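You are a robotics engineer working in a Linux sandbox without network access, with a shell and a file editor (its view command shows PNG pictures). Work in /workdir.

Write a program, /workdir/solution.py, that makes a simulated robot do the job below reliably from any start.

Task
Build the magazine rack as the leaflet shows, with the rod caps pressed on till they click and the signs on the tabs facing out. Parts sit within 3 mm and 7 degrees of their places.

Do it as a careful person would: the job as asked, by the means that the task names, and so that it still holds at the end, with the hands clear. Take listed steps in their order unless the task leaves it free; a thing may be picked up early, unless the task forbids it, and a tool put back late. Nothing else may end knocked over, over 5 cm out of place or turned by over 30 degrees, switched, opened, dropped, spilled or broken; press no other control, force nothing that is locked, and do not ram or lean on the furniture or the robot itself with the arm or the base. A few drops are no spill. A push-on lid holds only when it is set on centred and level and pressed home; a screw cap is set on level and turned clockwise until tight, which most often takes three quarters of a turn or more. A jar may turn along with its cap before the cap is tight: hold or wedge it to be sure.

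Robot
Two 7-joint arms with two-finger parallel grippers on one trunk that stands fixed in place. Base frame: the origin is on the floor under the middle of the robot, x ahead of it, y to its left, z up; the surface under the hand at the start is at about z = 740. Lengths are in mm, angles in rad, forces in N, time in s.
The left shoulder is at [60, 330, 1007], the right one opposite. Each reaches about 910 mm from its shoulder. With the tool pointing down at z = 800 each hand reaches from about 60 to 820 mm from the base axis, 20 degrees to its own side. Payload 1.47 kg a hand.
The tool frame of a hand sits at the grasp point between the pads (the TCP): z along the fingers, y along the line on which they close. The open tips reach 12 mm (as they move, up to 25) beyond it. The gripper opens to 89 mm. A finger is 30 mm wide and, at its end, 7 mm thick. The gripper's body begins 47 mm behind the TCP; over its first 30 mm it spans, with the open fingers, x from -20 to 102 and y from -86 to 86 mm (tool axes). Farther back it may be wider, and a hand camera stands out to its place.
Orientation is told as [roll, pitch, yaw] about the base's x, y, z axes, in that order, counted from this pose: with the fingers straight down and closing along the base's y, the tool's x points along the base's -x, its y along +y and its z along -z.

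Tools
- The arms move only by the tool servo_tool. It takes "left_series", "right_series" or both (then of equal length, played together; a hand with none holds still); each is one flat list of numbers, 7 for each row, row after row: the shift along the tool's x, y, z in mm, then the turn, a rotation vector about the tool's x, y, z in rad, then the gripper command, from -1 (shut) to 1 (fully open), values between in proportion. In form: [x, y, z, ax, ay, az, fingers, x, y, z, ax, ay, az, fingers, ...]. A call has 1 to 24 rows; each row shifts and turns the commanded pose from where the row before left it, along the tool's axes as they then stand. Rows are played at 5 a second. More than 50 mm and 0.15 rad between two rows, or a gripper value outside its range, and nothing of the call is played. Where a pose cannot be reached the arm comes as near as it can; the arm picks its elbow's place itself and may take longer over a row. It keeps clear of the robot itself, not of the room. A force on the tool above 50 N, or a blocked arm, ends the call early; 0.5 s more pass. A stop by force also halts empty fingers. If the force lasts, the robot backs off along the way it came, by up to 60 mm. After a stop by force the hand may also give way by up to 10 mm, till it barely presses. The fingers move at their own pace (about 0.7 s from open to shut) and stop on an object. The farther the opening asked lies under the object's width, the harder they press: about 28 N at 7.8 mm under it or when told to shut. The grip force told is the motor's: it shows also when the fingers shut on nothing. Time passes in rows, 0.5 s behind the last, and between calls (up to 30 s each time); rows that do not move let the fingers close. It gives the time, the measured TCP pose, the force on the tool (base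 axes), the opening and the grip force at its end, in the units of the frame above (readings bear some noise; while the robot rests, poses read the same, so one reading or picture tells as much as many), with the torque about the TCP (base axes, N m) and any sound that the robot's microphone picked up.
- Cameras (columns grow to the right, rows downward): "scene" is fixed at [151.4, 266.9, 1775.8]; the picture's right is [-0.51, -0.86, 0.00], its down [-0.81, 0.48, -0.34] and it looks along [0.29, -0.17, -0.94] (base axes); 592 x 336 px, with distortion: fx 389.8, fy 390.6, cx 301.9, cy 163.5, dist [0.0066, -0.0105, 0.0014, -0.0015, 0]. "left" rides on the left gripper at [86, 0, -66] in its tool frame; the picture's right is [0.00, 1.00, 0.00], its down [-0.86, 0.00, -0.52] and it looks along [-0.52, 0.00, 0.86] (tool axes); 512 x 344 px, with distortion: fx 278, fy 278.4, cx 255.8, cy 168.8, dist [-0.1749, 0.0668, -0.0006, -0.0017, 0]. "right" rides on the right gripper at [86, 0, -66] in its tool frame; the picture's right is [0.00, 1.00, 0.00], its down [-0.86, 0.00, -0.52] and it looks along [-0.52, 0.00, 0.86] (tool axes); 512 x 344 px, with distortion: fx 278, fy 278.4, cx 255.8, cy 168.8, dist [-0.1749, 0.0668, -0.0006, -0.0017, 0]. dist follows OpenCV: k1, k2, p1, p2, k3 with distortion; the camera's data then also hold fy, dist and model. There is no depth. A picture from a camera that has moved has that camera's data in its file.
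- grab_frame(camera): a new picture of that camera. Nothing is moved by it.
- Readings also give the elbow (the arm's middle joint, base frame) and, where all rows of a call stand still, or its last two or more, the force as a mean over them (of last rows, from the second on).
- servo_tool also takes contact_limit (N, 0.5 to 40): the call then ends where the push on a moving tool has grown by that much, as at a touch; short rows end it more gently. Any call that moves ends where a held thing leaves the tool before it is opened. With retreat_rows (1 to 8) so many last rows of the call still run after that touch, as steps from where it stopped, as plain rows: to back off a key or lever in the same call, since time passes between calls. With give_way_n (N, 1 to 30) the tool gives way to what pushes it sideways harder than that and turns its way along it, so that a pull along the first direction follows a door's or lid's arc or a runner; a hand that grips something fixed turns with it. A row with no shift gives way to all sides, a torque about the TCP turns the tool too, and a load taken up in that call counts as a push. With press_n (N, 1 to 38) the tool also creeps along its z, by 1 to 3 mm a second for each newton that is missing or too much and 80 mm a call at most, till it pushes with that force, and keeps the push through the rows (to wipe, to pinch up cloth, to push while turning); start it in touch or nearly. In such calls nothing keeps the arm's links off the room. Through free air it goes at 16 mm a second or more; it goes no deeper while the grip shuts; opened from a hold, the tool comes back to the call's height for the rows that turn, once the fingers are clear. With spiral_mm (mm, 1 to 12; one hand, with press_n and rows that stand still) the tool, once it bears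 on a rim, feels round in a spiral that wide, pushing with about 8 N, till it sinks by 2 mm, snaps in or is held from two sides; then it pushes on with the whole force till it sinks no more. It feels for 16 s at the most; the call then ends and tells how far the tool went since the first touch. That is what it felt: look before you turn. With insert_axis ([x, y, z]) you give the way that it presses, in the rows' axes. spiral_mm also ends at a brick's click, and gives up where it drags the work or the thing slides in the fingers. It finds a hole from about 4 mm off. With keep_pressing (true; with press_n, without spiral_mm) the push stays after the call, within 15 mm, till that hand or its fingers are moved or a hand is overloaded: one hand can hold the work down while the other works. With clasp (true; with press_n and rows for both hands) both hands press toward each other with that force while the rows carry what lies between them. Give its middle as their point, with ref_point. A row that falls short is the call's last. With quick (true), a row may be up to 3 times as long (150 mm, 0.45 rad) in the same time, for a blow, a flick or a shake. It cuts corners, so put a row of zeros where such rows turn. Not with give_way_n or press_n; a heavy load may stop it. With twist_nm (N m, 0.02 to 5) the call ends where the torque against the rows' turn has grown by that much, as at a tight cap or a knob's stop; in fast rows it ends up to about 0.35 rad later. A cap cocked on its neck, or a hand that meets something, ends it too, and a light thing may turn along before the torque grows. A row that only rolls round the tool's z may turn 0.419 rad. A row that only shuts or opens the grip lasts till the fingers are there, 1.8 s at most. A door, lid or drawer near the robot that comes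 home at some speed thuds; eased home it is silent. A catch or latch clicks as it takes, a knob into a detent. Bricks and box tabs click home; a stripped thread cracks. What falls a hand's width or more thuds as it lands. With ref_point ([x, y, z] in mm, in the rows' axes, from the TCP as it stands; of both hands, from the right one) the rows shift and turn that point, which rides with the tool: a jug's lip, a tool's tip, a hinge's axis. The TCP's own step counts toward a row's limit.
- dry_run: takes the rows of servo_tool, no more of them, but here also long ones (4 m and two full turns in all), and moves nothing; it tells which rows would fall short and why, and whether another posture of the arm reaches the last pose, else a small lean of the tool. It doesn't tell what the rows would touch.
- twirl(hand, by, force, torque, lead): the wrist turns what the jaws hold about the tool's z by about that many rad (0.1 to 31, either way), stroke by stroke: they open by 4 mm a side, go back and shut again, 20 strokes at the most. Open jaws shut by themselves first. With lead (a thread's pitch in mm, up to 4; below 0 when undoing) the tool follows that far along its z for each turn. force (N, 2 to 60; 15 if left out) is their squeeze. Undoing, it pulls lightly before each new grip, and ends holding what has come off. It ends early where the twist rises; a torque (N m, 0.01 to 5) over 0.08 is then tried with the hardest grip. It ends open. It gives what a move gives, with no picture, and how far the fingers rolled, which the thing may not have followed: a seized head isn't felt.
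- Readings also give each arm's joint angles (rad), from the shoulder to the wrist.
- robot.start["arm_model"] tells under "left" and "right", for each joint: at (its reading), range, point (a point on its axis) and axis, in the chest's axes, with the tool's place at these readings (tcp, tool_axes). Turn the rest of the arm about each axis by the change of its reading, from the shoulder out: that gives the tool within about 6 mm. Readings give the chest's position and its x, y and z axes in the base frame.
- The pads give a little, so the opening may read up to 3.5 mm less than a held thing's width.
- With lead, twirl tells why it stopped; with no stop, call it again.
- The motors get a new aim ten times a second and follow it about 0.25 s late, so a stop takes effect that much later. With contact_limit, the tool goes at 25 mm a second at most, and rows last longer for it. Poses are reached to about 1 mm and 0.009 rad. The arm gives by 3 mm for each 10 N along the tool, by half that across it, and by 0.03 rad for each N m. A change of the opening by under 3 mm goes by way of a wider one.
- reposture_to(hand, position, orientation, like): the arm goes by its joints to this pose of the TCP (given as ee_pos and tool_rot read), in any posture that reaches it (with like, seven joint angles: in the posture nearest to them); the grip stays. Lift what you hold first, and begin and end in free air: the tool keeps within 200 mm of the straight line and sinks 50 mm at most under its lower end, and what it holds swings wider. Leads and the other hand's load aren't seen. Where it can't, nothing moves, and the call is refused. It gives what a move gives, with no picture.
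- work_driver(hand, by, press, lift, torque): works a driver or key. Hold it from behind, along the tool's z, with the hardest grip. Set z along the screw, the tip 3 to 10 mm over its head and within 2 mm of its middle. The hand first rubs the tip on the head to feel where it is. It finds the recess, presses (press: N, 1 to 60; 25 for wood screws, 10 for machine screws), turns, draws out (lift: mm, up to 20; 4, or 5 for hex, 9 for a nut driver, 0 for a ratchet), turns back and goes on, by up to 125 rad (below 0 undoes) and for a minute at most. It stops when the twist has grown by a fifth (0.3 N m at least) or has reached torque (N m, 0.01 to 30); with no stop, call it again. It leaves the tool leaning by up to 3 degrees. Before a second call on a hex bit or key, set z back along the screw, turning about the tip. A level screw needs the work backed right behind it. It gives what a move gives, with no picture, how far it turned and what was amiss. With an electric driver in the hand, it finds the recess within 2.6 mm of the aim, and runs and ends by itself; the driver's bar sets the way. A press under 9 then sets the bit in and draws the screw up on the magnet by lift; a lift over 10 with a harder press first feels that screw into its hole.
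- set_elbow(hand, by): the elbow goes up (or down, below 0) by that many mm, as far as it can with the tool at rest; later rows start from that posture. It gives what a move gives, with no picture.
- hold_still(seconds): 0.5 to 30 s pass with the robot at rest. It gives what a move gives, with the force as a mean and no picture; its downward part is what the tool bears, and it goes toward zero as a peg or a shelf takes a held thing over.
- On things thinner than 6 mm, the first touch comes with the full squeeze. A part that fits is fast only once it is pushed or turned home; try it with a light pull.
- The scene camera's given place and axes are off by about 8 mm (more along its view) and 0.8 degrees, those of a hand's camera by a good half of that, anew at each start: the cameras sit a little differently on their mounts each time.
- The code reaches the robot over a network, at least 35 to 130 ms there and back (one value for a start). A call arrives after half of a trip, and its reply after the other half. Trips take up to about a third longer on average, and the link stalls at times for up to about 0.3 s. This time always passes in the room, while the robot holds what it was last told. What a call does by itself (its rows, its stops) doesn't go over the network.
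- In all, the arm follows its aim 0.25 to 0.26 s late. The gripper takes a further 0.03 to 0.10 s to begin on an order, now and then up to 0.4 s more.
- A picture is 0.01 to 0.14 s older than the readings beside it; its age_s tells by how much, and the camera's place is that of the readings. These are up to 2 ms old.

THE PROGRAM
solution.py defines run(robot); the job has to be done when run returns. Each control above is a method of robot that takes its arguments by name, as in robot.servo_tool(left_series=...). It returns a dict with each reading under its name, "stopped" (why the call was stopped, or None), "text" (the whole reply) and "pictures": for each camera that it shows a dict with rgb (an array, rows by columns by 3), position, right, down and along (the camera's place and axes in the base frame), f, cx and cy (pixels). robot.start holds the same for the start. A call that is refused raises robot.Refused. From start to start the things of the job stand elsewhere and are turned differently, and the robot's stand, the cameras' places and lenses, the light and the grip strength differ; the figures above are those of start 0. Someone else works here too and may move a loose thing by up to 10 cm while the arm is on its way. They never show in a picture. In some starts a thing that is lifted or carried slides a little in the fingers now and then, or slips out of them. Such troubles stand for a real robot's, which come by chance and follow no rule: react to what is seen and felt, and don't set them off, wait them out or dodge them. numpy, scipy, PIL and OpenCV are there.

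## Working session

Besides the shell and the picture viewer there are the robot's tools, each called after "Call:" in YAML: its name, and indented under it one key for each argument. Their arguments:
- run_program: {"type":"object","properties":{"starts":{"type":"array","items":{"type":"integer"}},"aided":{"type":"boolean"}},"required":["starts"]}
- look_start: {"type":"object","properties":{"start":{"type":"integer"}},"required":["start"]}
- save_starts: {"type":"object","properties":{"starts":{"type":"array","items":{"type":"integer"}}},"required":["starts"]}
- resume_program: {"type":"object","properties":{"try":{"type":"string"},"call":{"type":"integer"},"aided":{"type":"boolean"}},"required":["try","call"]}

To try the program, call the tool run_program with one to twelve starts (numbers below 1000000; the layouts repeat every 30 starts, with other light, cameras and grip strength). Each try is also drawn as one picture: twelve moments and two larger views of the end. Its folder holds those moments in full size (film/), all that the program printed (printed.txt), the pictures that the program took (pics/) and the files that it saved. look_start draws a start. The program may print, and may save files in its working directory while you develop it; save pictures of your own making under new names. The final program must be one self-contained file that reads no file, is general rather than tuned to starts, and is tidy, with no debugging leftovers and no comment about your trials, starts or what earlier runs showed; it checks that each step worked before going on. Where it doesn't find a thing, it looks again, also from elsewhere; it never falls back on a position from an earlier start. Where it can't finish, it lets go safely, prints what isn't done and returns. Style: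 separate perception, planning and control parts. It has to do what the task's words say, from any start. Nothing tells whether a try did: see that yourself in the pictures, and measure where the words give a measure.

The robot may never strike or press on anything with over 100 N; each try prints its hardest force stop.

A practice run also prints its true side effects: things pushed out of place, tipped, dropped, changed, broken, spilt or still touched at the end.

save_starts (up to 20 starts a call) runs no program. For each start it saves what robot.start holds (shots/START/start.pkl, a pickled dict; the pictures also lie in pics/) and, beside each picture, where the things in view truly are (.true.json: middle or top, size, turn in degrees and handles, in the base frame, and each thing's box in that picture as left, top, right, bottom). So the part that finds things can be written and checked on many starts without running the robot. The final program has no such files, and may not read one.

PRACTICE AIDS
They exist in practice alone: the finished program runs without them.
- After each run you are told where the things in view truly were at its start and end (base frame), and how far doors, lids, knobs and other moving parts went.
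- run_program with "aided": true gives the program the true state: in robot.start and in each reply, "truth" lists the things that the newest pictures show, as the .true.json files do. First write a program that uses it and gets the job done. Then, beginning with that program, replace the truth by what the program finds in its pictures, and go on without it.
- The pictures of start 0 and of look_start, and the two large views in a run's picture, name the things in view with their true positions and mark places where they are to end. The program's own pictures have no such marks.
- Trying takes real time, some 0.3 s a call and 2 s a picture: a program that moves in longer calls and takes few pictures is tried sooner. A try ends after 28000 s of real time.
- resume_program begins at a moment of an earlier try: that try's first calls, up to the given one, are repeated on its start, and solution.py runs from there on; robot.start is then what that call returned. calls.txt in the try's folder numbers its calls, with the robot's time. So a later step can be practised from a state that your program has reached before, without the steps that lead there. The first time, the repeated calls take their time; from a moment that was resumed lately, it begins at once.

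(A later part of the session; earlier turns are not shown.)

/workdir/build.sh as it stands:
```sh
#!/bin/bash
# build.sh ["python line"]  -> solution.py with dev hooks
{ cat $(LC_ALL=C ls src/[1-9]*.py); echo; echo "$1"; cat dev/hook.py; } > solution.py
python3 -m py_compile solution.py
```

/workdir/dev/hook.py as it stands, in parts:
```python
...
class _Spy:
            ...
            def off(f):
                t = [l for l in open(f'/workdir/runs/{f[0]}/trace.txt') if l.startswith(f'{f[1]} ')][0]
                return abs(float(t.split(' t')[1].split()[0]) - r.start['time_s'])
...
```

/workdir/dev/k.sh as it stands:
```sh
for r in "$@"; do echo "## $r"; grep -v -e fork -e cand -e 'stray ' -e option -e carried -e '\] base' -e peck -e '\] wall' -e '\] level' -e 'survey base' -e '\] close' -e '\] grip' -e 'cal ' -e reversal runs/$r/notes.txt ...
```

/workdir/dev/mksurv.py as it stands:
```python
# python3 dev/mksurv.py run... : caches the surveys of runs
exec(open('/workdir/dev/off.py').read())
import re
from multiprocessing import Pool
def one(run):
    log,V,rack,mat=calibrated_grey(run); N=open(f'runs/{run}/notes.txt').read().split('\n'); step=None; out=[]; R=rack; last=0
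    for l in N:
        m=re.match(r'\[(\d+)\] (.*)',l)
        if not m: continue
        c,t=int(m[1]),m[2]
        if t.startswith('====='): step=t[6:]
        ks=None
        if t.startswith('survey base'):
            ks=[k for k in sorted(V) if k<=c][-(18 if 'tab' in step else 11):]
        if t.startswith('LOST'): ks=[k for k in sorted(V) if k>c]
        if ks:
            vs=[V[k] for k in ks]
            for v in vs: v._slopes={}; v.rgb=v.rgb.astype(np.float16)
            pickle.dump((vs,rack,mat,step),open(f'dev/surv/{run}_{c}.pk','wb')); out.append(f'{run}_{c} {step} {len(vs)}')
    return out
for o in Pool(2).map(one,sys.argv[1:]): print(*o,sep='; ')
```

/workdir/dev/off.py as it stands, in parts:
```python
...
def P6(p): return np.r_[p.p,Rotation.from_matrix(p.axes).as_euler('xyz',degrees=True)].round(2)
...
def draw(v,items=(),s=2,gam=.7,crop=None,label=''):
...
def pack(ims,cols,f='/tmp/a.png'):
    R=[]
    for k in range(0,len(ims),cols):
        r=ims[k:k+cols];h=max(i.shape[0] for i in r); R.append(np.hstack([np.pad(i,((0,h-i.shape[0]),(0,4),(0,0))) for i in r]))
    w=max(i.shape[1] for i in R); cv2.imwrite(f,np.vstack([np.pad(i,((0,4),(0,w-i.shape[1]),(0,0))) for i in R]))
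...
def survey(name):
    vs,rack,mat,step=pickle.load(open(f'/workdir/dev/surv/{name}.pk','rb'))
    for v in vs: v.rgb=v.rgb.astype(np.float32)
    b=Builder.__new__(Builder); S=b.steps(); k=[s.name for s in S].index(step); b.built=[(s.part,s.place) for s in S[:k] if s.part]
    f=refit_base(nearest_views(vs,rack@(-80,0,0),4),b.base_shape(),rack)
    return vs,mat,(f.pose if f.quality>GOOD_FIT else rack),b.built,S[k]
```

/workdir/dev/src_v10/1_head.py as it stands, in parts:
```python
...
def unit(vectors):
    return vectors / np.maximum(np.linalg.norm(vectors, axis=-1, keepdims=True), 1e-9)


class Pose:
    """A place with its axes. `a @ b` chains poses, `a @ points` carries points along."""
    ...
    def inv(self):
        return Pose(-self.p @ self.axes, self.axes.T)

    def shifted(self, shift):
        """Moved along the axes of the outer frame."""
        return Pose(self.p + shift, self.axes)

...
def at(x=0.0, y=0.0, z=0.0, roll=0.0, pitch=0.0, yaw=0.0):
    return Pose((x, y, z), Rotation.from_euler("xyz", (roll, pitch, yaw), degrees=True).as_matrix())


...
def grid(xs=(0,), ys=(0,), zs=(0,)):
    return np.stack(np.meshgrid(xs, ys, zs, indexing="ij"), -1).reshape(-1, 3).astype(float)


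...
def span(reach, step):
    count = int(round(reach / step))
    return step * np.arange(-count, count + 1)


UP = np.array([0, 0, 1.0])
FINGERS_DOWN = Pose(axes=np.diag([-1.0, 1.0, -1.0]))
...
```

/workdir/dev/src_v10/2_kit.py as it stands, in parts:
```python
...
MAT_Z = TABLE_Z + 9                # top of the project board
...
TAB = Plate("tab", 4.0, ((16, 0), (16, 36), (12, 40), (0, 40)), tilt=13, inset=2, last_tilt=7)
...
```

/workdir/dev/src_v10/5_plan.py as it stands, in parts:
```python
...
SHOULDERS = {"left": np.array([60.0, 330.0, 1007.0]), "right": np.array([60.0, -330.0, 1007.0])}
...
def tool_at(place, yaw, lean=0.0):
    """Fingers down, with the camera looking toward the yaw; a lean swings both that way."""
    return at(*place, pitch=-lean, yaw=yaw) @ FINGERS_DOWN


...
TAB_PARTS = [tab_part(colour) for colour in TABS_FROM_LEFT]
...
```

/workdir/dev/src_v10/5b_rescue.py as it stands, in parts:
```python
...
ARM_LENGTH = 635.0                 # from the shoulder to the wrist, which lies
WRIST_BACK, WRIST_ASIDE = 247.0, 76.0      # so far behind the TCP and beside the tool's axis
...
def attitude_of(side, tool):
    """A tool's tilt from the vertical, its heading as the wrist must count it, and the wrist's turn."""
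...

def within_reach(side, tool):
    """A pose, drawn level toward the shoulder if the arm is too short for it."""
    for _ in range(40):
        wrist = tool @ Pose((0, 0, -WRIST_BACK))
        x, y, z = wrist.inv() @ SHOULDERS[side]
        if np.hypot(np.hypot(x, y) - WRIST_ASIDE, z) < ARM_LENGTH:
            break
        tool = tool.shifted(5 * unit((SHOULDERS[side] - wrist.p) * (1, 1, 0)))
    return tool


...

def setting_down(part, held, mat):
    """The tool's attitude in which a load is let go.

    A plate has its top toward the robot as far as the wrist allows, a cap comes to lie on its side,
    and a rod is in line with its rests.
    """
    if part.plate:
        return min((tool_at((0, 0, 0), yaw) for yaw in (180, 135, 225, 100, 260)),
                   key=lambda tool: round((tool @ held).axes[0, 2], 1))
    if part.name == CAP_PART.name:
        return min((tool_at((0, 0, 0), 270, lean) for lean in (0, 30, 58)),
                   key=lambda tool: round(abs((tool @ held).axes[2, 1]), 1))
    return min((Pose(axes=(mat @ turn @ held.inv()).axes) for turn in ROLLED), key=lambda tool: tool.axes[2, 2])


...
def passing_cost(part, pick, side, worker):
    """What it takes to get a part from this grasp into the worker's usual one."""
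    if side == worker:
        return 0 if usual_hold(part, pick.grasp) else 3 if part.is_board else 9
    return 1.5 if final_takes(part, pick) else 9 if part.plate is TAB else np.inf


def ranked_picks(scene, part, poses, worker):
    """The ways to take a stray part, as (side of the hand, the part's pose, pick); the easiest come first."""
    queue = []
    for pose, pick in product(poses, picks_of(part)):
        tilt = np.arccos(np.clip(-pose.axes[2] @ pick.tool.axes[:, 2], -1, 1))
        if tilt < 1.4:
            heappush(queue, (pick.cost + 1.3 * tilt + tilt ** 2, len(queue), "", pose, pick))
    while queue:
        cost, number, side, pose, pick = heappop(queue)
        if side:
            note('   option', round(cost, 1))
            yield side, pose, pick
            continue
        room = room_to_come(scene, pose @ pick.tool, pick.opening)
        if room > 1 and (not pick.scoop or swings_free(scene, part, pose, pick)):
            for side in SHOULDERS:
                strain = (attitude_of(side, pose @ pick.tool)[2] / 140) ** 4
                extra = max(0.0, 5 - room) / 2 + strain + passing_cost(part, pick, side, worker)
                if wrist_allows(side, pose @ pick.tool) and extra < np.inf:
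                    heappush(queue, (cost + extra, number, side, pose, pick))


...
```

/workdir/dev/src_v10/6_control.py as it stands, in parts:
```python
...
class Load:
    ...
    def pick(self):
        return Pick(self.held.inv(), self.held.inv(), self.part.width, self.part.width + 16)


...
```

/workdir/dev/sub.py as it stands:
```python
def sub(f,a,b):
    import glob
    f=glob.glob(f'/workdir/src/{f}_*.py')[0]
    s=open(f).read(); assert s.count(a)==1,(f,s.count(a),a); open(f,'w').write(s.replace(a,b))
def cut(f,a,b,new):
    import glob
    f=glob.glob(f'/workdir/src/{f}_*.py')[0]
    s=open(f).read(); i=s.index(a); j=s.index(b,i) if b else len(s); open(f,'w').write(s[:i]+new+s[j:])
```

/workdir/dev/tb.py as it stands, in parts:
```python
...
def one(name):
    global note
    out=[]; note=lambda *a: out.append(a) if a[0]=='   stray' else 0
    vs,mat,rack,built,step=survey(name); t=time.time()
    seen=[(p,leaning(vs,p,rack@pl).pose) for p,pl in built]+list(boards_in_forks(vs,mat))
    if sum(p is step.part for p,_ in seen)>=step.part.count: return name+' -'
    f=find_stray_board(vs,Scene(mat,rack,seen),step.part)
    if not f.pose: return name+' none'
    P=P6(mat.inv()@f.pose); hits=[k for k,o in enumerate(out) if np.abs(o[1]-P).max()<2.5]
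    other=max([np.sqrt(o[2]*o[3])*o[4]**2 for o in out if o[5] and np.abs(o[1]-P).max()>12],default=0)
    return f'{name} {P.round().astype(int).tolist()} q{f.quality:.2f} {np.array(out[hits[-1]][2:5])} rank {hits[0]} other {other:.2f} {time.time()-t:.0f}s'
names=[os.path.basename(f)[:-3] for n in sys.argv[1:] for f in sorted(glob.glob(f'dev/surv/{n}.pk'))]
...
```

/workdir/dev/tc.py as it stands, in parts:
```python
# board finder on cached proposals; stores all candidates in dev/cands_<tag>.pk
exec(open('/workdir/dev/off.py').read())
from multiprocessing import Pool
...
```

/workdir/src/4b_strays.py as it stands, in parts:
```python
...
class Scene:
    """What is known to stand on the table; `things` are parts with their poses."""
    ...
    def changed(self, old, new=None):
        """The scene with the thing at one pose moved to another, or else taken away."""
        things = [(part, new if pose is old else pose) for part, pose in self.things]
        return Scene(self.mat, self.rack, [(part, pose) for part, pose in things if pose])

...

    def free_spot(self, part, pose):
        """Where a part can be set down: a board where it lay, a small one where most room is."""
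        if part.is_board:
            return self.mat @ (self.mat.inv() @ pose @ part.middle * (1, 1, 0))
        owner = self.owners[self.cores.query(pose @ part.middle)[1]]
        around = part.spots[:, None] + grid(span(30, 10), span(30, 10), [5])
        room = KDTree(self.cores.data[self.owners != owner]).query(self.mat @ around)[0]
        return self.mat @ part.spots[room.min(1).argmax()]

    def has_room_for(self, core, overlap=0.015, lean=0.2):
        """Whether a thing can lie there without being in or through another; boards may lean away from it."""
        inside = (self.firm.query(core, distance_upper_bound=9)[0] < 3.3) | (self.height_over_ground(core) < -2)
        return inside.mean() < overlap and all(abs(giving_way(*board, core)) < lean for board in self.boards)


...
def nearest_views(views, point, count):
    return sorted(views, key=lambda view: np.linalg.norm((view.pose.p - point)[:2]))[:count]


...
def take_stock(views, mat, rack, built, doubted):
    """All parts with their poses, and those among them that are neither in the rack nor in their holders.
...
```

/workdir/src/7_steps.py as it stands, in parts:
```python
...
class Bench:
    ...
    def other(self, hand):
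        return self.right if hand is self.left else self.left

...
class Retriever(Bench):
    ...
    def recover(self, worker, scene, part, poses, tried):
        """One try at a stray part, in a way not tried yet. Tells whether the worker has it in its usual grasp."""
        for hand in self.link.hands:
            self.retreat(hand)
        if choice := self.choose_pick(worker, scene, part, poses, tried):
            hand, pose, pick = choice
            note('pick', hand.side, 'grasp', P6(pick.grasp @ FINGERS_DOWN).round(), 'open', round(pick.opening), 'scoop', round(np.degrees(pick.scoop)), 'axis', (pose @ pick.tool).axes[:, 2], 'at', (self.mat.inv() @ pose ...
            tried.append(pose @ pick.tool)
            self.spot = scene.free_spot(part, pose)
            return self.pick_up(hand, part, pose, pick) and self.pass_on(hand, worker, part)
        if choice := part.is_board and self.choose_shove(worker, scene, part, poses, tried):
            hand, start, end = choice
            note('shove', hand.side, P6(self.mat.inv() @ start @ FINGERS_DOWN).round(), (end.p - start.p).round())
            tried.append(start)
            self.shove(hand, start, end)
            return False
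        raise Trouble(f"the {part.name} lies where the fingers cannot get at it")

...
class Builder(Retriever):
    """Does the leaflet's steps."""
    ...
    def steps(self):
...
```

View /workdir/runs/058_start23/film.png

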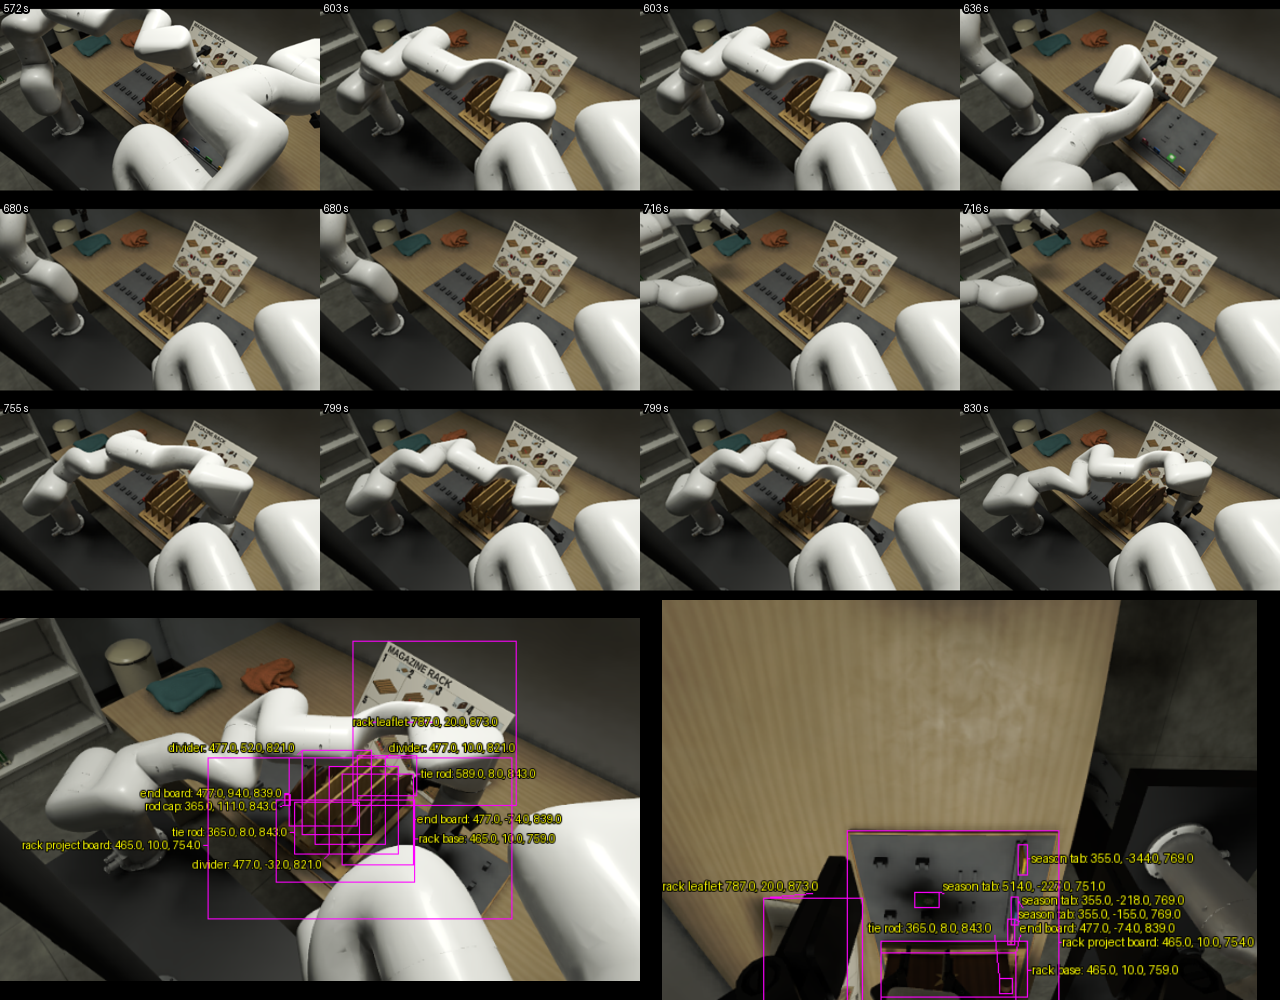

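```bash
cd /workdir; sed -n '/^46[3-9] /p;/^47[0-7] /p' runs/058_start23/trace.txt | cut -c1-210; python3 -W ignore dev/mksurv.py 058_start23; python3 -W ignore dev/ts.py -p '058*' | cut -c1-200; grep -h "pick \(right\|left\|in\|shut\)" runs/03[4-6]*/notes.txt | grep -A2 "open \(45\|53\)" | cut -c1-150 | head -50
```

```text
463 dry_r  every row is in reach
464 servo  t686.1 r n16 [398.8, -285.1, 971.2] [  -1.1  -16.3 -179.3] F[-0.1, 0.0, -0.2] T[0.02, 0.03, -0.01] g44.7 e1306
465 servo {'contact_limit': 6} t692.6 r n19 [399.1, -283.0, 823.4] [  -1.1  -16.3 -179.4] F[0.2, 0.2, 0.0] T[0.0, -0.01, 0.02] g44.7 e1298
466 servo  t693.4 r n1 [398.9, -283.0, 823.1] [  -1.1  -16.3 -179.4] F[-0.1, 0.3, 0.3] T[0.01, 0.03, 0.01] g44.7 e1298
467 servo {'contact_limit': 6} t694.4 r n2 [395.5, -282.8, 812.7] [  -1.1  -16.3 -179.9] F[-0.4, 0.9, -0.5] T[0.0, 0.02, -0.02] g44.7 e1296
468 servo  t695.2 r n1 [395.4, -282.9, 812.7] [  -1.1  -16.2 -179.9] F[0.1, 0.5, -0.7] T[0.01, 0.01, 0.01] g44.7 e1296
469 servo {'contact_limit': 6} t696.4 r n2 [393.1, -283.1, 803.1] [  -1.1  -16.3 -179.9] F[-0.6, 0.7, 0.1] T[0.03, 0.0, 0.03] g44.7 e1297
470 servo  t697.1 r n1 [393.3, -283.0, 803.3] [  -1.1  -16.2 -179.9] F[-0.9, 0.4, 0.3] T[0.01, 0.02, -0.03] g44.7 e1297
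471 servo {'contact_limit': 4} t701.1 r n16 [385.1, -282.3, 776.4] [  -1.1  -16.2 -179.4] F[-0.7, -0.4, 1.8] T[-0.01, -0.03, -0.01] g44.7 e1291 stopped in row 16 (right hand): the force on the tool changed by a
472 servo  t702.0 r n1 [385.6, -283.1, 776.5] [  -1.1  -16.2 -179.4] F[-0.7, -0.2, 1.1] T[-0.02, -0.01, -0.01] g44.7 e1290
473 servo  t703.3 r n3 [385.8, -283.3, 776.9] [  -1.   -16.1 -179.4] F[0.8, -0.8, 1.3] T[-0.1, -0.05, -0.01] g36.0 e1292
474 servo  t704.7 r n3 [385.0, -282.8, 777.5] [  -1.2  -15.8 -179.3] F[-0.1, 0.7, 2.6] T[-0.01, -0.02, -0.01] g27.1 e1294
475 servo  t706.1 r n2 [384.9, -282.8, 776.5] [  -1.2  -15.8 -179.3] F[-1.2, -0.3, -0.4] T[-0.01, 0.0, 0.02] g44.8 e1292
476 servo {'contact_limit': 10} t708.5 r n9 [397.9, -283.1, 819.8] [  -1.2  -15.8 -179.4] F[1.0, 0.0, 0.6] T[-0.01, 0.01, 0.0] g44.8 e1297
477 servo  t713.6 r n22 [449.9, -600.6, 1077.6] [ 0.  -0.2 90.1] F[-0.3, 0.7, 0.6] T[0.0, -0.01, -0.02] g44.8 e1301
058_start23_461 green tab 18; 058_start23_539 green tab 18
058_start23_461 green tab 11s lack 0 gre[-106, -293, 13, 106, -1, 90]
     0.0 right grasp [  0.  23.  20. -90.  90.   0.] open 45 axis [-0.28  0.02 -0.96] at [ -80. -293.   30.] 3.4s
     0.0 left grasp [  0.  23.  20. -90. -90.   0.] open 45 axis [-0.28  0.02 -0.96] at [ -80. -293.   30.] 3.4s
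     1.5 right grasp [   0.   26.   13. -180.   75.  -90.] open 45 axis [-0.02  0.02 -1.  ] at [ -86. -293.   35.] 3.4s
     0.0 left grasp [  0.  23.  20. -90.  -0.   0.] open 53 axis [-0.28  0.02 -0.96] at [ -80. -293.   29.] 3.4s
058_start23_539 green tab 10s lack 0 gre[-53, -253, 4, 90, 0, 98]
     0.0 left grasp [  0.  23.  20. -90.  -0.   0.] open 53 axis [ 0.  0. -1.] at [ -33. -250.   26.] 3.2s
     0.0 right grasp [  0.  23.  20.  90.   0. 180.] open 53 axis [ 0.  0. -1.] at [ -33. -250.   26.] 3.2s
     0.5 right grasp [  0.  23.  -1. -90.  90.   0.] open 45 axis [ 0.  0. -1.] at [ -54. -253.   27.] 3.2s
     0.5 left grasp [  0.  23.  -1. -90. -90.   0.] open 45 axis [ 0.  0. -1.] at [ -54. -253.   27.] 3.2s
[107] pick right after 1 grasp [  0.  23.  20. -90.  90.   0.] open 45 axis [-0.29  0.01 -0.96] at [ -82. -291.   30.]
[112] pick in False [ 0.27 -0.49  2.63 -0.02 -0.05  0.27] [0.7, -2.4, 2.7]
[113] pick shut 32.1 [0.7, -1.0, 5.6]
[184] pick right after 0 grasp [  0.  23.  20.  90.   0. 180.] open 53 axis [-0.08 -0.01 -1.  ] at [ -67. -194.   25.]
[189] pick in True [-0.41 -0.29  1.63 -0.13  0.12  0.13] [-0.2, -0.2, 0.4]
[191] pick shut 39.9 [1.1, -0.2, 4.8]
[261] pick right after 0 grasp [  0.  23.  20.  90.   0. 180.] open 53 axis [-0.09  0.   -1.  ] at [ -71. -211.   25.]
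[266] pick in True [-0.2   0.33  1.45 -0.07  0.01  0.1 ] [-0.9, -0.4, 0.7]
[268] pick shut 0.1 [-0.1, -0.6, 0.3]
[332] pick right after 0 grasp [-10.  23.  20.  90.   0. 180.] open 53 axis [-0.09  0.01 -1.  ] at [ -81. -204.   26.]
[337] pick in True [ 0.34 -1.36  2.09  0.07 -0.04  0.02] [-0.5, 0.4, 0.9]
[339] pick shut 39.7 [-0.9, -1.2, 3.6]
[411] pick right after 1 grasp [  0.  23.  20. -90. -90.   0.] open 45 axis [-0.07  0.02 -1.  ] at [ -67. -276.   26.]
[416] pick in True [-1.42 -1.55  1.26  0.16  0.17 -0.08] [-0.1, 0.0, -0.1]
[418] pick shut 31.8 [0.2, 0.2, 0.3]
[487] pick right after 0 grasp [  0.  23.  20. -90. -90.   0.] open 45 axis [-0.04  0.02 -1.  ] at [ -68. -334.   26.]
[492] pick in True [-0.57 -0.16  1.27 -0.3   0.19 -0.07] [0.4, 0.5, 0.2]
[494] pick shut 32.0 [-0.2, 0.5, 0.8]
[563] pick right after 0 grasp [  0.  23.  20. -90. -90.   0.] open 45 axis [-0.02  0.   -1.  ] at [ -70. -255.   26.]
[568] pick in True [ 1.56 -0.62  1.95 -0.18  0.24 -0.09] [-0.6, 0.0, 0.1]
[570] pick shut 31.8 [-0.7, -0.7, 2.7]
[641] pick right after 0 grasp [ -0.  23.  30. -90. -90.   0.] open 45 axis [-0.04  0.03 -1.  ] at [ -81. -335.   26.]
[646] pick in True [-0.49 -1.59  1.44 -0.01 -0.05 -0.06] [-0.1, 0.0, -0.5]
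[648] pick shut 32.2 [0.0, -0.5, 1.8]
[720] pick right after 1 grasp [  0.  23.  20. -90. -90.   0.] open 45 axis [-0.06  0.01 -1.  ] at [ -59. -255.   26.]
[725] pick in True [-0.57 -1.35  1.19 -0.04  0.13 -0.07] [0.6, 0.8, 0.1]
[727] pick shut 32.2 [-0.7, 0.0, 1.4]
[799] pick right after 1 grasp [  0.  23.  10. -90. -90.   0.] open 45 axis [-0.03  0.03 -1.  ] at [ -60. -335.   25.]
[804] pick in True [ 0.7  -0.02  0.45 -0.01  0.18 -0.03] [0.6, 0.3, 1.2]
[806] pick shut 31.9 [-1.2, -0.6, -0.1]
[263] pick left after 0 grasp [ -0. -23.  20.  90. -90.   0.] open 45 axis [ 0.31  0.01 -0.95] at [-190.  -32.   22.]
[268] pick in True [ 0.7  -0.61  2.03 -0.15 -0.18 -0.09] [0.3, 0.8, 1.4]
[270] pick shut 31.8 [-1.9, -1.3, 2.9]
[341] pick right after 0 grasp [ -0. -26.   6.   0. -75.  90.] open 45 axis [ 0.17 -0.03 -0.98] at [ -55. -265.   28.]
[347] pick in True [-0.21  0.16  1.32  0.03 -0.04 -0.28] [-0.1, -0.8, 0.5]
[349] pick shut 32.1 [-0.5, 0.2, 3.1]
```

```bash
cd /workdir; sed -n 20,123p src/1_head.py
```

```text
    """A step could not be done."""


class Lost(Trouble):
    """A part has left the fingers."""


class Missing(Lost):
    """A part is not to be had from its holder."""


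# ---------------------------------------------------------------------------------------------
# Geometry
# ---------------------------------------------------------------------------------------------

def rotation(rotvec):
    return cv2.Rodrigues(np.asarray(rotvec, float))[0]


def rotvec_of(matrix):
    return Rotation.from_matrix(matrix).as_rotvec()


def unit(vectors):
    return vectors / np.maximum(np.linalg.norm(vectors, axis=-1, keepdims=True), 1e-9)


class Pose:
    """A place with its axes. `a @ b` chains poses, `a @ points` carries points along."""

    def __init__(self, p=(0, 0, 0), axes=np.eye(3)):
        self.p = np.array(p, float)
        self.axes = np.array(axes, float)

    def __matmul__(self, other):
        if isinstance(other, Pose):
            return Pose(self @ other.p, self.axes @ other.axes)
        return np.asarray(other, float) @ self.axes.T + self.p

    def inv(self):
        return Pose(-self.p @ self.axes, self.axes.T)

    def shifted(self, shift):
        """Moved along the axes of the outer frame."""
        return Pose(self.p + shift, self.axes)

    def nudged(self, step):
        """Moved by a shift and a rotation vector in its own axes."""
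        return self @ Pose(step[:3], rotation(step[3:6]))

    def step_to(self, other):
        """The shift and rotation vector, in its own axes, that lead to the other pose."""
        between = self.inv() @ other
        return np.r_[between.p, rotvec_of(between.axes)]

    @property
    def yaw(self):
        return np.degrees(np.arctan2(-self.axes[0, 1], self.axes[1, 1]))


def at(x=0.0, y=0.0, z=0.0, roll=0.0, pitch=0.0, yaw=0.0):
    return Pose((x, y, z), Rotation.from_euler("xyz", (roll, pitch, yaw), degrees=True).as_matrix())


def distance(a, b):
    return np.linalg.norm(a.p - b.p)


def between(start, end, count):
    way = start.step_to(end)
    return [start.nudged(way * (k + 1) / count) for k in range(count)]


def angle_between(a, b):
    return np.degrees(np.arccos(np.clip(unit(a) @ unit(b), -1, 1)))


def grid(xs=(0,), ys=(0,), zs=(0,)):
    return np.stack(np.meshgrid(xs, ys, zs, indexing="ij"), -1).reshape(-1, 3).astype(float)


def filled(low, high, step):
    """Points that fill a box. One with no extent along an axis has them in its middle."""
    return grid(*(np.linspace(a, b, int((b - a) / step) + 2) if b > a else [(a + b) / 2] for a, b in zip(low, high)))


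def span(reach, step):
    count = int(round(reach / step))
    return step * np.arange(-count, count + 1)


UP = np.array([0, 0, 1.0])
FINGERS_DOWN = Pose(axes=np.diag([-1.0, 1.0, -1.0]))
CAMERA_MOUNT = Pose((86.3, 0, -66), np.array([[0, 1, 0], [-0.85574, 0, -0.5174], [-0.5174, 0, 0.85574]]).T)
FULL_GAP = 89.0
PAD_GIVE = 3.5                     # the gap may read so much less than a held thing's width
TABLE_Z = 740.0


def tip_reach(gap):
    """How far the finger tips stand out beyond the TCP at this opening."""
    return np.interp(gap, (0, 30, 45, 65, FULL_GAP), (25, 25, 23.5, 19.5, 12))
```

```bash
cd /workdir; cat > /tmp/e.py <<'EOF'
exec(open('dev/sub.py').read())
cut('4b','    def free_spot(self, part, pose):','    def has_room_for(','''    def room_at(self, spots, pose):
        """The room around spots on the project board, once the thing at this pose is taken away."""
        around = spots[:, None] + grid(span(30, 10), span(30, 10), [5])
        return self.changed(pose).cores.query(self.mat @ around)[0].min(1)

''')
sub('5b','''def within_reach(side, tool):
    """A pose, drawn level toward the shoulder if the arm is too short for it."""
    for _ in range(40):
        wrist = tool @ Pose((0, 0, -WRIST_BACK))
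        x, y, z = wrist.inv() @ SHOULDERS[side]
        if np.hypot(np.hypot(x, y) - WRIST_ASIDE, z) < ARM_LENGTH:
            break
        tool = tool.shifted(5 * unit((SHOULDERS[side] - wrist.p) * (1, 1, 0)))
    return tool
''','''def stretch(side, tool):
    """The share of the arm's length that a pose needs."""
    x, y, z = tool.inv() @ SHOULDERS[side]
    return np.hypot(np.hypot(x, y) - WRIST_ASIDE, z + WRIST_BACK) / ARM_LENGTH


def within_reach(side, tool):
    """A pose, drawn level toward the shoulder if the arm is too short for it."""
    for _ in range(40):
        if stretch(side, tool) < 1:
            break
        tool = tool.shifted(5 * unit((SHOULDERS[side] - tool @ (0, 0, -WRIST_BACK)) * (1, 1, 0)))
    return tool
''')
sub('5b','''def setting_down(part, held, mat):''','''def free_spot(scene, part, pose, sides):
    """Where a part can be set down: a board where it lay, a small one where there is most room for these arms."""
    if part.is_board:
        return scene.mat @ (scene.mat.inv() @ pose @ part.middle * (1, 1, 0))
    spots = scene.mat @ part.spots
    too_far = [max(stretch(side, tool_at(spot + 40 * UP, 0)) for side in sides) > 0.95 for spot in spots]
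    return spots[np.argmax(scene.room_at(part.spots, pose) - 100 * np.array(too_far))]


def setting_down(part, held, mat):''')
sub('5b','''                strain = (attitude_of(side, pose @ pick.tool)[2] / 140) ** 4
''','''                strain = (attitude_of(side, pose @ pick.tool)[2] / 140) ** 4 + stretch(side, pose @ pick.tool) ** 16
''')
sub('7','''            self.spot = scene.free_spot(part, pose)
''','''            self.spot = free_spot(scene, part, pose, [hand.side] + [self.other(worker).side] * bool(part.plate))
''')
EOF
python3 /tmp/e.py
cat > dev/tt.py <<'EOF'
# synthetic fallen tabs: which picks exist
exec(open('/workdir/dev/off.py').read())
from multiprocessing import Pool
note=lambda *a:0
def scene_for(B,k,pose):
    mat=at(*B,MAT_Z); rack=mat@at(z=20); b=Builder.__new__(Builder); S=b.steps(); n=[s.name for s in S].index(TAB_PARTS[k].name)
    things=[(s.part,rack@s.place) for s in S[:n] if s.part]
    for j,y in enumerate((-291,-165,-354,-228)):
        if j>k: things.append((TAB_PARTS[j],mat@at(-110,y,0,yaw=90)))
    pose=mat@pose
    return Scene(mat,rack,things+[(TAB_PARTS[k],pose)]),pose
def T(x,y,z,roll,yaw=0): return at(x,y,z+2*abs(np.sin(np.radians(roll))),yaw=90+yaw)@at(roll=roll)
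C={'fwd mat':T(-137,-200,0,-90),'fwd mat 20':T(-137,-130,0,-90,20),'on rail':T(-137,-260,0,63),'on tab':T(-137,-222,0,39),'back near base':T(-137,-128,0,90),
   'off base':T(-148,-30,21,-133),'off base 2':T(-152,30,12,-120,15),'table':T(-172,0,-9,-90,10),'ledge':T(-153,-60,2,-105,0),
   'on board':T(-137,-42,20,37),'on board 2':T(-137,10,20,37,10),'on board 3':T(-142,-80,20,46),'between':T(-136,-21,20,90),'between nb':T(-136,21,20,90),'between deep':T(-122,-63,20,90),
   'strip':T(-132,-70,20,90,90),'strip 2':T(-133,-30,20,-90,80),'side of base':T(-137,-98,20,37,0)}
def one(a):
    name,B=a; sc,p=scene_for(B,1,C[name]); w='left' if B[1]<135 else 'right'; t=time.time(); part=TAB_PARTS[1]
    out=f'{name:14s} {B} fits {sc.changed(p).has_room_for(p@part.core)}'; n=0
    for side,_,pk in ranked_picks(sc,part,[p],w):
        tl=p@pk.tool
        if stretch(side,tl@at(z=-45))>1.01: continue
        out+=f" | {side} {'W' if side==w else '-'} pass {passing_cost(part,pk,side,w)} g{P6(pk.grasp@FINGERS_DOWN).round().astype(int)[1:].tolist()} o{pk.opening:.0f} ax{tl.axes[:,2].round(1).tolist()}"; break
    else:
        if 'drags' in globals():
            d=next(((s,ws) for s,ws in drags(sc,part,p) if ws),None); out+=f' | drag {d and d[0]}'
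    return out+f' {time.time()-t:.0f}s'
for o in Pool(2).map(one,[(n,B) for n in C for B in ((465,60),(415,210)) if len(sys.argv)<2 or any(k in n for k in sys.argv[1:])],1): print(o)
EOF
python3 -W ignore dev/tt.py
```

```text
fwd mat        (465, 60) fits True | right - pass 1.5 g[-23, -1, 90, -90, 0] o45 ax[0.0, 0.0, -1.0] 3s
fwd mat        (415, 210) fits True | left - pass 1.5 g[-23, -1, 90, -90, 0] o45 ax[0.0, 0.0, -1.0] 3s
fwd mat 20     (465, 60) fits True | left W pass 9 g[-23, 41, 90, 90, 0] o45 ax[-0.0, 0.0, -1.0] 1s
fwd mat 20     (415, 210) fits True | left - pass 9 g[-23, 41, 90, 90, 0] o45 ax[-0.0, 0.0, -1.0] 1s
on rail        (465, 60) fits True | right - pass 9 g[26, 6, 0, 75, 90] o45 ax[0.2, 0.0, -1.0] 1s
on rail        (415, 210) fits True | right W pass 9 g[26, 6, 0, 75, 90] o45 ax[0.2, 0.0, -1.0] 1s
on tab         (465, 60) fits True | right - pass 9 g[23, 20, -90, 90, 0] o45 ax[0.8, -0.0, -0.6] 1s
on tab         (415, 210) fits True | right W pass 9 g[23, 20, -90, 90, 0] o45 ax[0.8, -0.0, -0.6] 1s
back near base (465, 60) fits True | left W pass 9 g[26, 20, -90, 0, 15] o53 ax[0.0, 0.3, -1.0] 0s
back near base (415, 210) fits True | left - pass 9 g[26, 20, -90, 0, 15] o53 ax[0.0, 0.3, -1.0] 0s
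off base       (465, 60) fits True | right - pass 1.5 g[-23, -1, 90, -90, 0] o45 ax[0.7, -0.0, -0.7] 1s
off base       (415, 210) fits True | left - pass 1.5 g[-23, -1, 90, -90, 0] o45 ax[0.7, -0.0, -0.7] 1s
off base 2     (465, 60) fits True | right - pass 9 g[-23, 30, 90, -90, 0] o45 ax[0.5, 0.1, -0.9] 1s
off base 2     (415, 210) fits True | right W pass 9 g[-23, 30, 90, -90, 0] o45 ax[0.5, 0.1, -0.9] 1s
table          (465, 60) fits True | left W pass 9 g[-23, 20, 90, 90, 0] o45 ax[-0.0, 0.0, -1.0] 1s
table          (415, 210) fits True | right W pass 9 g[-23, 20, 90, 90, 0] o45 ax[-0.0, 0.0, -1.0] 1s
ledge          (465, 60) fits True | left W pass 9 g[-23, 30, 90, 90, 0] o45 ax[0.3, 0.0, -1.0] 1s
ledge          (415, 210) fits True | right W pass 9 g[-23, 30, 90, 90, 0] o45 ax[0.3, 0.0, -1.0] 1s
on board       (465, 60) fits True | left W pass 9 g[23, 20, -90, 90, 0] o45 ax[0.8, -0.0, -0.6] 1s
on board       (415, 210) fits True | left - pass 9 g[23, 20, -90, 90, 0] o45 ax[0.8, -0.0, -0.6] 1s
on board 2     (465, 60) fits True | right - pass 9 g[26, 27, 0, 75, 90] o45 ax[0.6, 0.1, -0.8] 1s
on board 2     (415, 210) fits True | left - pass 9 g[26, 27, 0, 75, 90] o45 ax[0.6, 0.1, -0.8] 1s
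on board 3     (465, 60) fits True | right - pass 9 g[23, 20, -90, 90, 0] o45 ax[0.7, -0.0, -0.7] 1s
on board 3     (415, 210) fits True | left - pass 9 g[23, 20, -90, 90, 0] o45 ax[0.7, -0.0, -0.7] 1s
between        (465, 60) fits True 0s
between        (415, 210) fits True 0s
between nb     (465, 60) fits True 0s
between nb     (415, 210) fits True 0s
between deep   (465, 60) fits True 0s
between deep   (415, 210) fits True 0s
strip          (465, 60) fits True | right - pass 9 g[26, 20, 90, 0, 165] o53 ax[0.3, -0.0, -1.0] 0s
strip          (415, 210) fits True | right W pass 9 g[26, 20, 90, 0, 165] o53 ax[0.3, -0.0, -1.0] 0s
strip 2        (465, 60) fits True | right - pass 9 g[-26, 20, -90, 0, -165] o53 ax[0.3, -0.0, -1.0] 0s
strip 2        (415, 210) fits True | right W pass 9 g[-26, 20, -90, 0, -165] o53 ax[0.3, -0.0, -1.0] 0s
side of base   (465, 60) fits True | right - pass 9 g[23, 20, -90, 90, 0] o45 ax[0.8, -0.0, -0.6] 1s
side of base   (415, 210) fits True | left - pass 9 g[23, 20, -90, 90, 0] o45 ax[0.8, -0.0, -0.6] 1s
```

```bash
cd /workdir; python3 dev/final.py /tmp/final.py; ./build.sh "import warnings; warnings.filterwarnings('ignore','Gimbal'); DROP=dict(parts=('tab',),p=1,rows=(6,20),seed=4,moving=1); FROMS=[('054_start%d'%a,b,'green tab') for a,b in ((1,352),(10,339),(23,378),(27,346),(3,325),(7,551))]"
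```

```text
used once: [] | leftovers: [] 2613 lines
```

Call:
resume_program:
  try: "054_start1"
  call: 352

```text
start 1: the program ran to its end; ended at 1268 s after 488 calls; force stops 0; side effects: none; picture: runs/059_start1/film.png
truly, at the start (base frame, mm): end board middle [415.0, 517.0, 829.0], turned -90.0 degrees; divider middle [415.0, 565.0, 811.0], turned -90.0 degrees; divider middle [415.0, 469.0, 811.0], turned -90.0 degrees; divider middle [415.0, 373.0, 811.0], turned -90.0 degrees; end board middle [415.0, 421.0, 829.0], turned -90.0 degrees; tie rod middle [465.0, -55.0, 767.0], turned 0.0 degrees; tie rod middle [535.0, -55.0, 767.0], turned 0.0 degrees; season tab middle [305.0, -81.0, 769.0], turned -90.0 degrees; season tab middle [305.0, 45.0, 769.0], turned -90.0 degrees; season tab middle [305.0, -144.0, 769.0], turned -90.0 degrees; season tab middle [305.0, -18.0, 769.0], turned -90.0 degrees; rod cap middle [390.0, -9.0, 760.0], turned -90.0 degrees; rod cap middle [390.0, -89.0, 760.0], turned -90.0 degrees; rack base middle [415.0, 210.0, 759.0], turned -90.0 degrees; rack leaflet middle [762.0, 327.0, 873.0], turned -101.0 degrees; rack project board middle [415.0, 210.0, 754.0], turned -90.0 degrees
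truly, at the end (base frame, mm): end board middle [427.0, 293.0, 839.0], turned -90.0 degrees; divider middle [427.0, 168.0, 821.0], turned -90.0 degrees; divider middle [427.0, 251.0, 821.0], turned -90.0 degrees; divider middle [427.0, 209.0, 821.0], turned -90.0 degrees; end board middle [428.0, 125.0, 839.0], turned -90.0 degrees; tie rod middle [539.0, 208.0, 843.0], turned 0.0 degrees; tie rod middle [315.0, 205.0, 843.0], turned 0.0 degrees; season tab middle [281.0, 272.0, 779.0], turned -90.0 degrees; season tab middle [281.0, 230.0, 779.0], turned -90.0 degrees; season tab middle [281.0, 188.0, 779.0], turned -90.0 degrees; season tab middle [282.0, 146.0, 779.0], turned -90.0 degrees; rod cap middle [315.0, 308.0, 843.0], turned 1.0 degrees; rack base middle [415.0, 209.0, 759.0], turned -90.0 degrees; rack project board middle [415.0, 210.0, 754.0], turned -90.0 degrees
Looking again, since the green tab has left the fingers.
Looking again, since the pink tab has left the fingers.
Looking again, since the yellow tab has left the fingers.
Looking again, since the blue tab has left the fingers.
The rack is built.
```

```bash
cd /workdir; W=170 dev/k.sh 059_start1 | grep -v -e pressed -e '\] held' -e '  sign'; grep -c "out of reach" runs/059_start1/trace.txt
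```

```text
## 059_start1
[352] ===== green tab
[365] DROP green tab [277.71  84.4  803.94   0.04   0.01  89.97]
[368] Looking again, since the green tab has left the fingers
[432] strays [('green tab', [-139.45, -139.42, 1.36, -0.25, -1.54, 89.81])]
[435] pick right grasp [ -0.   7.  43.   0. -13. -90.] open 48 scoop 0 axis [ 0.23  0.03 -0.97] at [-146. -141.   44.]
[444] pick in False [ 0.79  0.54 -1.1   0.11 -0.03  0.1 ] [-1.3, -0.2, 0.8]
[447] pick shut 32.3 [0.3, 0.5, -0.1]
[448] pick lifted 30 False 32.3 [0.0, -0.6, -0.2] [0.04, -0.02, 0.02]
[516] ===== pink tab
[529] DROP pink tab [280.78 232.36 782.52   0.04 -12.99  90.09]
[532] Looking again, since the pink tab has left the fingers
[595] strays [('pink tab', [-133.36, 19.61, 12.3, -1.37, 0.75, 91.08])]
[602] ===== yellow tab
[613] DROP yellow tab [276.82 -49.63 805.58   0.03   0.01  90.24]
[616] Looking again, since the yellow tab has left the fingers
[679] strays [('yellow tab', [-138.35, -274.62, 1.12, 0.45, 0.94, 89.34])]
[682] pick right grasp [ -0.   7.  43.   0. -13. -90.] open 48 scoop 0 axis [ 0.22 -0.02 -0.98] at [-145. -274.   44.]
[691] pick in False [-1.67  0.55  0.84 -0.02  0.02  0.14] [-0.5, -1.1, -0.5]
[694] pick shut 32.3 [0.2, -0.2, 0.2]
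[695] pick lifted 30 False 32.3 [0.7, 0.2, 1.2] [0.0, 0.0, 0.01]
[719] ===== blue tab
[734] DROP blue tab [281.46 148.65 774.53   0.03 -12.99  89.92]
[737] Looking again, since the blue tab has left the fingers
[800] strays [('blue tab', [-133.36, -61.14, 16.4, -0.78, -20.33, 91.1])]
[803] pick right grasp [ -0.   7.  43.   0. -13. -90.] open 48 scoop 0 axis [ 0.23  0.34 -0.91] at [-140.  -76.   56.]
[812] pick in False [ 0.35 -0.35  0.8  -0.11  0.02 -0.3 ] [0.2, 0.3, 0.0]
[815] pick shut 32.0 [0.0, 0.0, -0.1]
[816] pick lifted 30 False 32.0 [-0.4, 0.8, 0.5] [-0.02, 0.0, 0.02]
5
```

```bash
cd /workdir; ./build.sh "import warnings; warnings.filterwarnings('ignore','Gimbal'); DROP=dict(parts=('tab',),p=1,rows=(4,14),seed=3,moving=1); FROMS=[('054_start%d'%a,b,'green tab') for a,b in ((1,352),(10,339),(23,378),(27,346),(3,325),(7,551))]"
```

```text
(no output)
```

Call:
resume_program:
  try: "054_start23"
  call: 378

```text
start 23: the program ran to its end; ended at 676 s after 84 calls; force stops 0; side effects: none; picture: runs/060_start23/film.png
truly, at the start (base frame, mm): end board middle [465.0, 317.0, 829.0], turned -90.0 degrees; divider middle [465.0, 365.0, 811.0], turned -90.0 degrees; divider middle [465.0, 269.0, 811.0], turned -90.0 degrees; divider middle [465.0, 173.0, 811.0], turned -90.0 degrees; end board middle [465.0, 221.0, 829.0], turned -90.0 degrees; tie rod middle [516.0, -255.0, 767.0], turned 0.0 degrees; tie rod middle [586.0, -255.0, 767.0], turned 0.0 degrees; season tab middle [355.0, -281.0, 769.0], turned -90.0 degrees; season tab middle [355.0, -155.0, 769.0], turned -90.0 degrees; season tab middle [355.0, -344.0, 769.0], turned -90.0 degrees; season tab middle [355.0, -218.0, 769.0], turned -90.0 degrees; rod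 cap middle [440.0, -209.0, 760.0], turned -90.0 degrees; rod cap middle [440.0, -289.0, 760.0], turned -90.0 degrees; rack base middle [465.0, 10.0, 759.0], turned -90.0 degrees; rack project board middle [465.0, 10.0, 754.0], turned -90.0 degrees; rack leaflet middle [787.0, 20.0, 873.0], turned -99.0 degrees
truly, at the end (base frame, mm): end board middle [477.0, 94.0, 839.0], turned -90.0 degrees; divider middle [477.0, -32.0, 821.0], turned -90.0 degrees; divider middle [477.0, 10.0, 821.0], turned -90.0 degrees; divider middle [477.0, 52.0, 821.0], turned -90.0 degrees; end board middle [477.0, -74.0, 839.0], turned -90.0 degrees; tie rod middle [589.0, 8.0, 843.0], turned 0.0 degrees; tie rod middle [365.0, 8.0, 843.0], turned 0.0 degrees; season tab middle [355.0, -253.0, 765.0], turned 78.0 degrees; season tab middle [355.0, -155.0, 769.0], turned -90.0 degrees; season tab middle [355.0, -344.0, 769.0], turned -90.0 degrees; season tab middle [355.0, -214.0, 769.0], turned -90.0 degrees; rod cap middle [365.0, 111.0, 843.0], turned 178.0 degrees; teal shorts middle [513.0, 805.0, 758.0], its own corners (two of the hem, then the upper outer ends) [[458.0, 814.0, 741.0], [554.0, 821.0, 741.0], [628.0, 814.0, 742.0], [558.0, 779.0, 741.0]], the middle of its top edge [632.0, 753.0, 746.0], 41% lying open
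Looking again, since the green tab has left the fingers.
Stopped at: green tab, since the green tab lies where the fingers cannot get at it.
Not done: green tab, pink tab, yellow tab, blue tab
```

```bash
cd /workdir; cat runs/060_start23/notes.txt | grep -v -e cand -e fork | cut -c1-150 | tail -12; python3 -W ignore dev/mksurv.py 060_start23; cat > /tmp/v.py <<'EOF'
exec(open('/workdir/dev/off.py').read())
note=lambda *a:0
name=sys.argv[1]
vs,mat,rack,built,step=survey(name)
things,strays=take_stock(vs,mat,rack,built,None)
print([(k.name,P6(mat.inv()@p).round().tolist()) for k,p in things if k.plate is TAB])
k,p=strays[0]
pack([draw(v,[(k.whole,p)],s=4,crop=30) for v in nearest_views(vs,p.p,6)],3)
EOF
python3 -W ignore /tmp/v.py $(basename $(ls dev/surv/060*.pk | head -1) .pk)
```

```text
[378] ===== green tab
[386] close green tab [-110.57 -290.84  -20.46    0.41    0.01   89.59] 1.0
[390] grip 0 32.0 [ 0.25 -0.6  -0.68 -0.06 -0.29 -0.21]
[392] DROP green tab [ 355.   -280.45  805.56    0.59    0.01   89.75]
[395] Looking again, since the green tab has left the fingers
[459] survey base [-0.16  0.27  0.13] 0.95
[459]    reversal [np.float64(0.89), np.float64(0.93)]
[459]    stray [-111.2  -283.88   18.33  105.03   86.91 -164.61] 0.93
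[459]    sign 0.137
[459] strays [('green tab', [-111.2, -283.88, 18.33, 105.03, 86.91, -164.61])]
[460] beyond 0
[460] Stopped at: green tab, since the green tab lies where the fingers cannot get at it.
060_start23_459 green tab 18
[('pink tab', [-111.0, -165.0, 0.0, -1.0, 0.0, 91.0]), ('yellow tab', [-111.0, -354.0, -0.0, 0.0, 0.0, 90.0]), ('blue tab', [-111.0, -224.0, -0.0, -0.0, -0.0, 90.0]), ('green tab', [-111.0, -284.0, 17.0, 87.0, 86.0, 178.0])]
```

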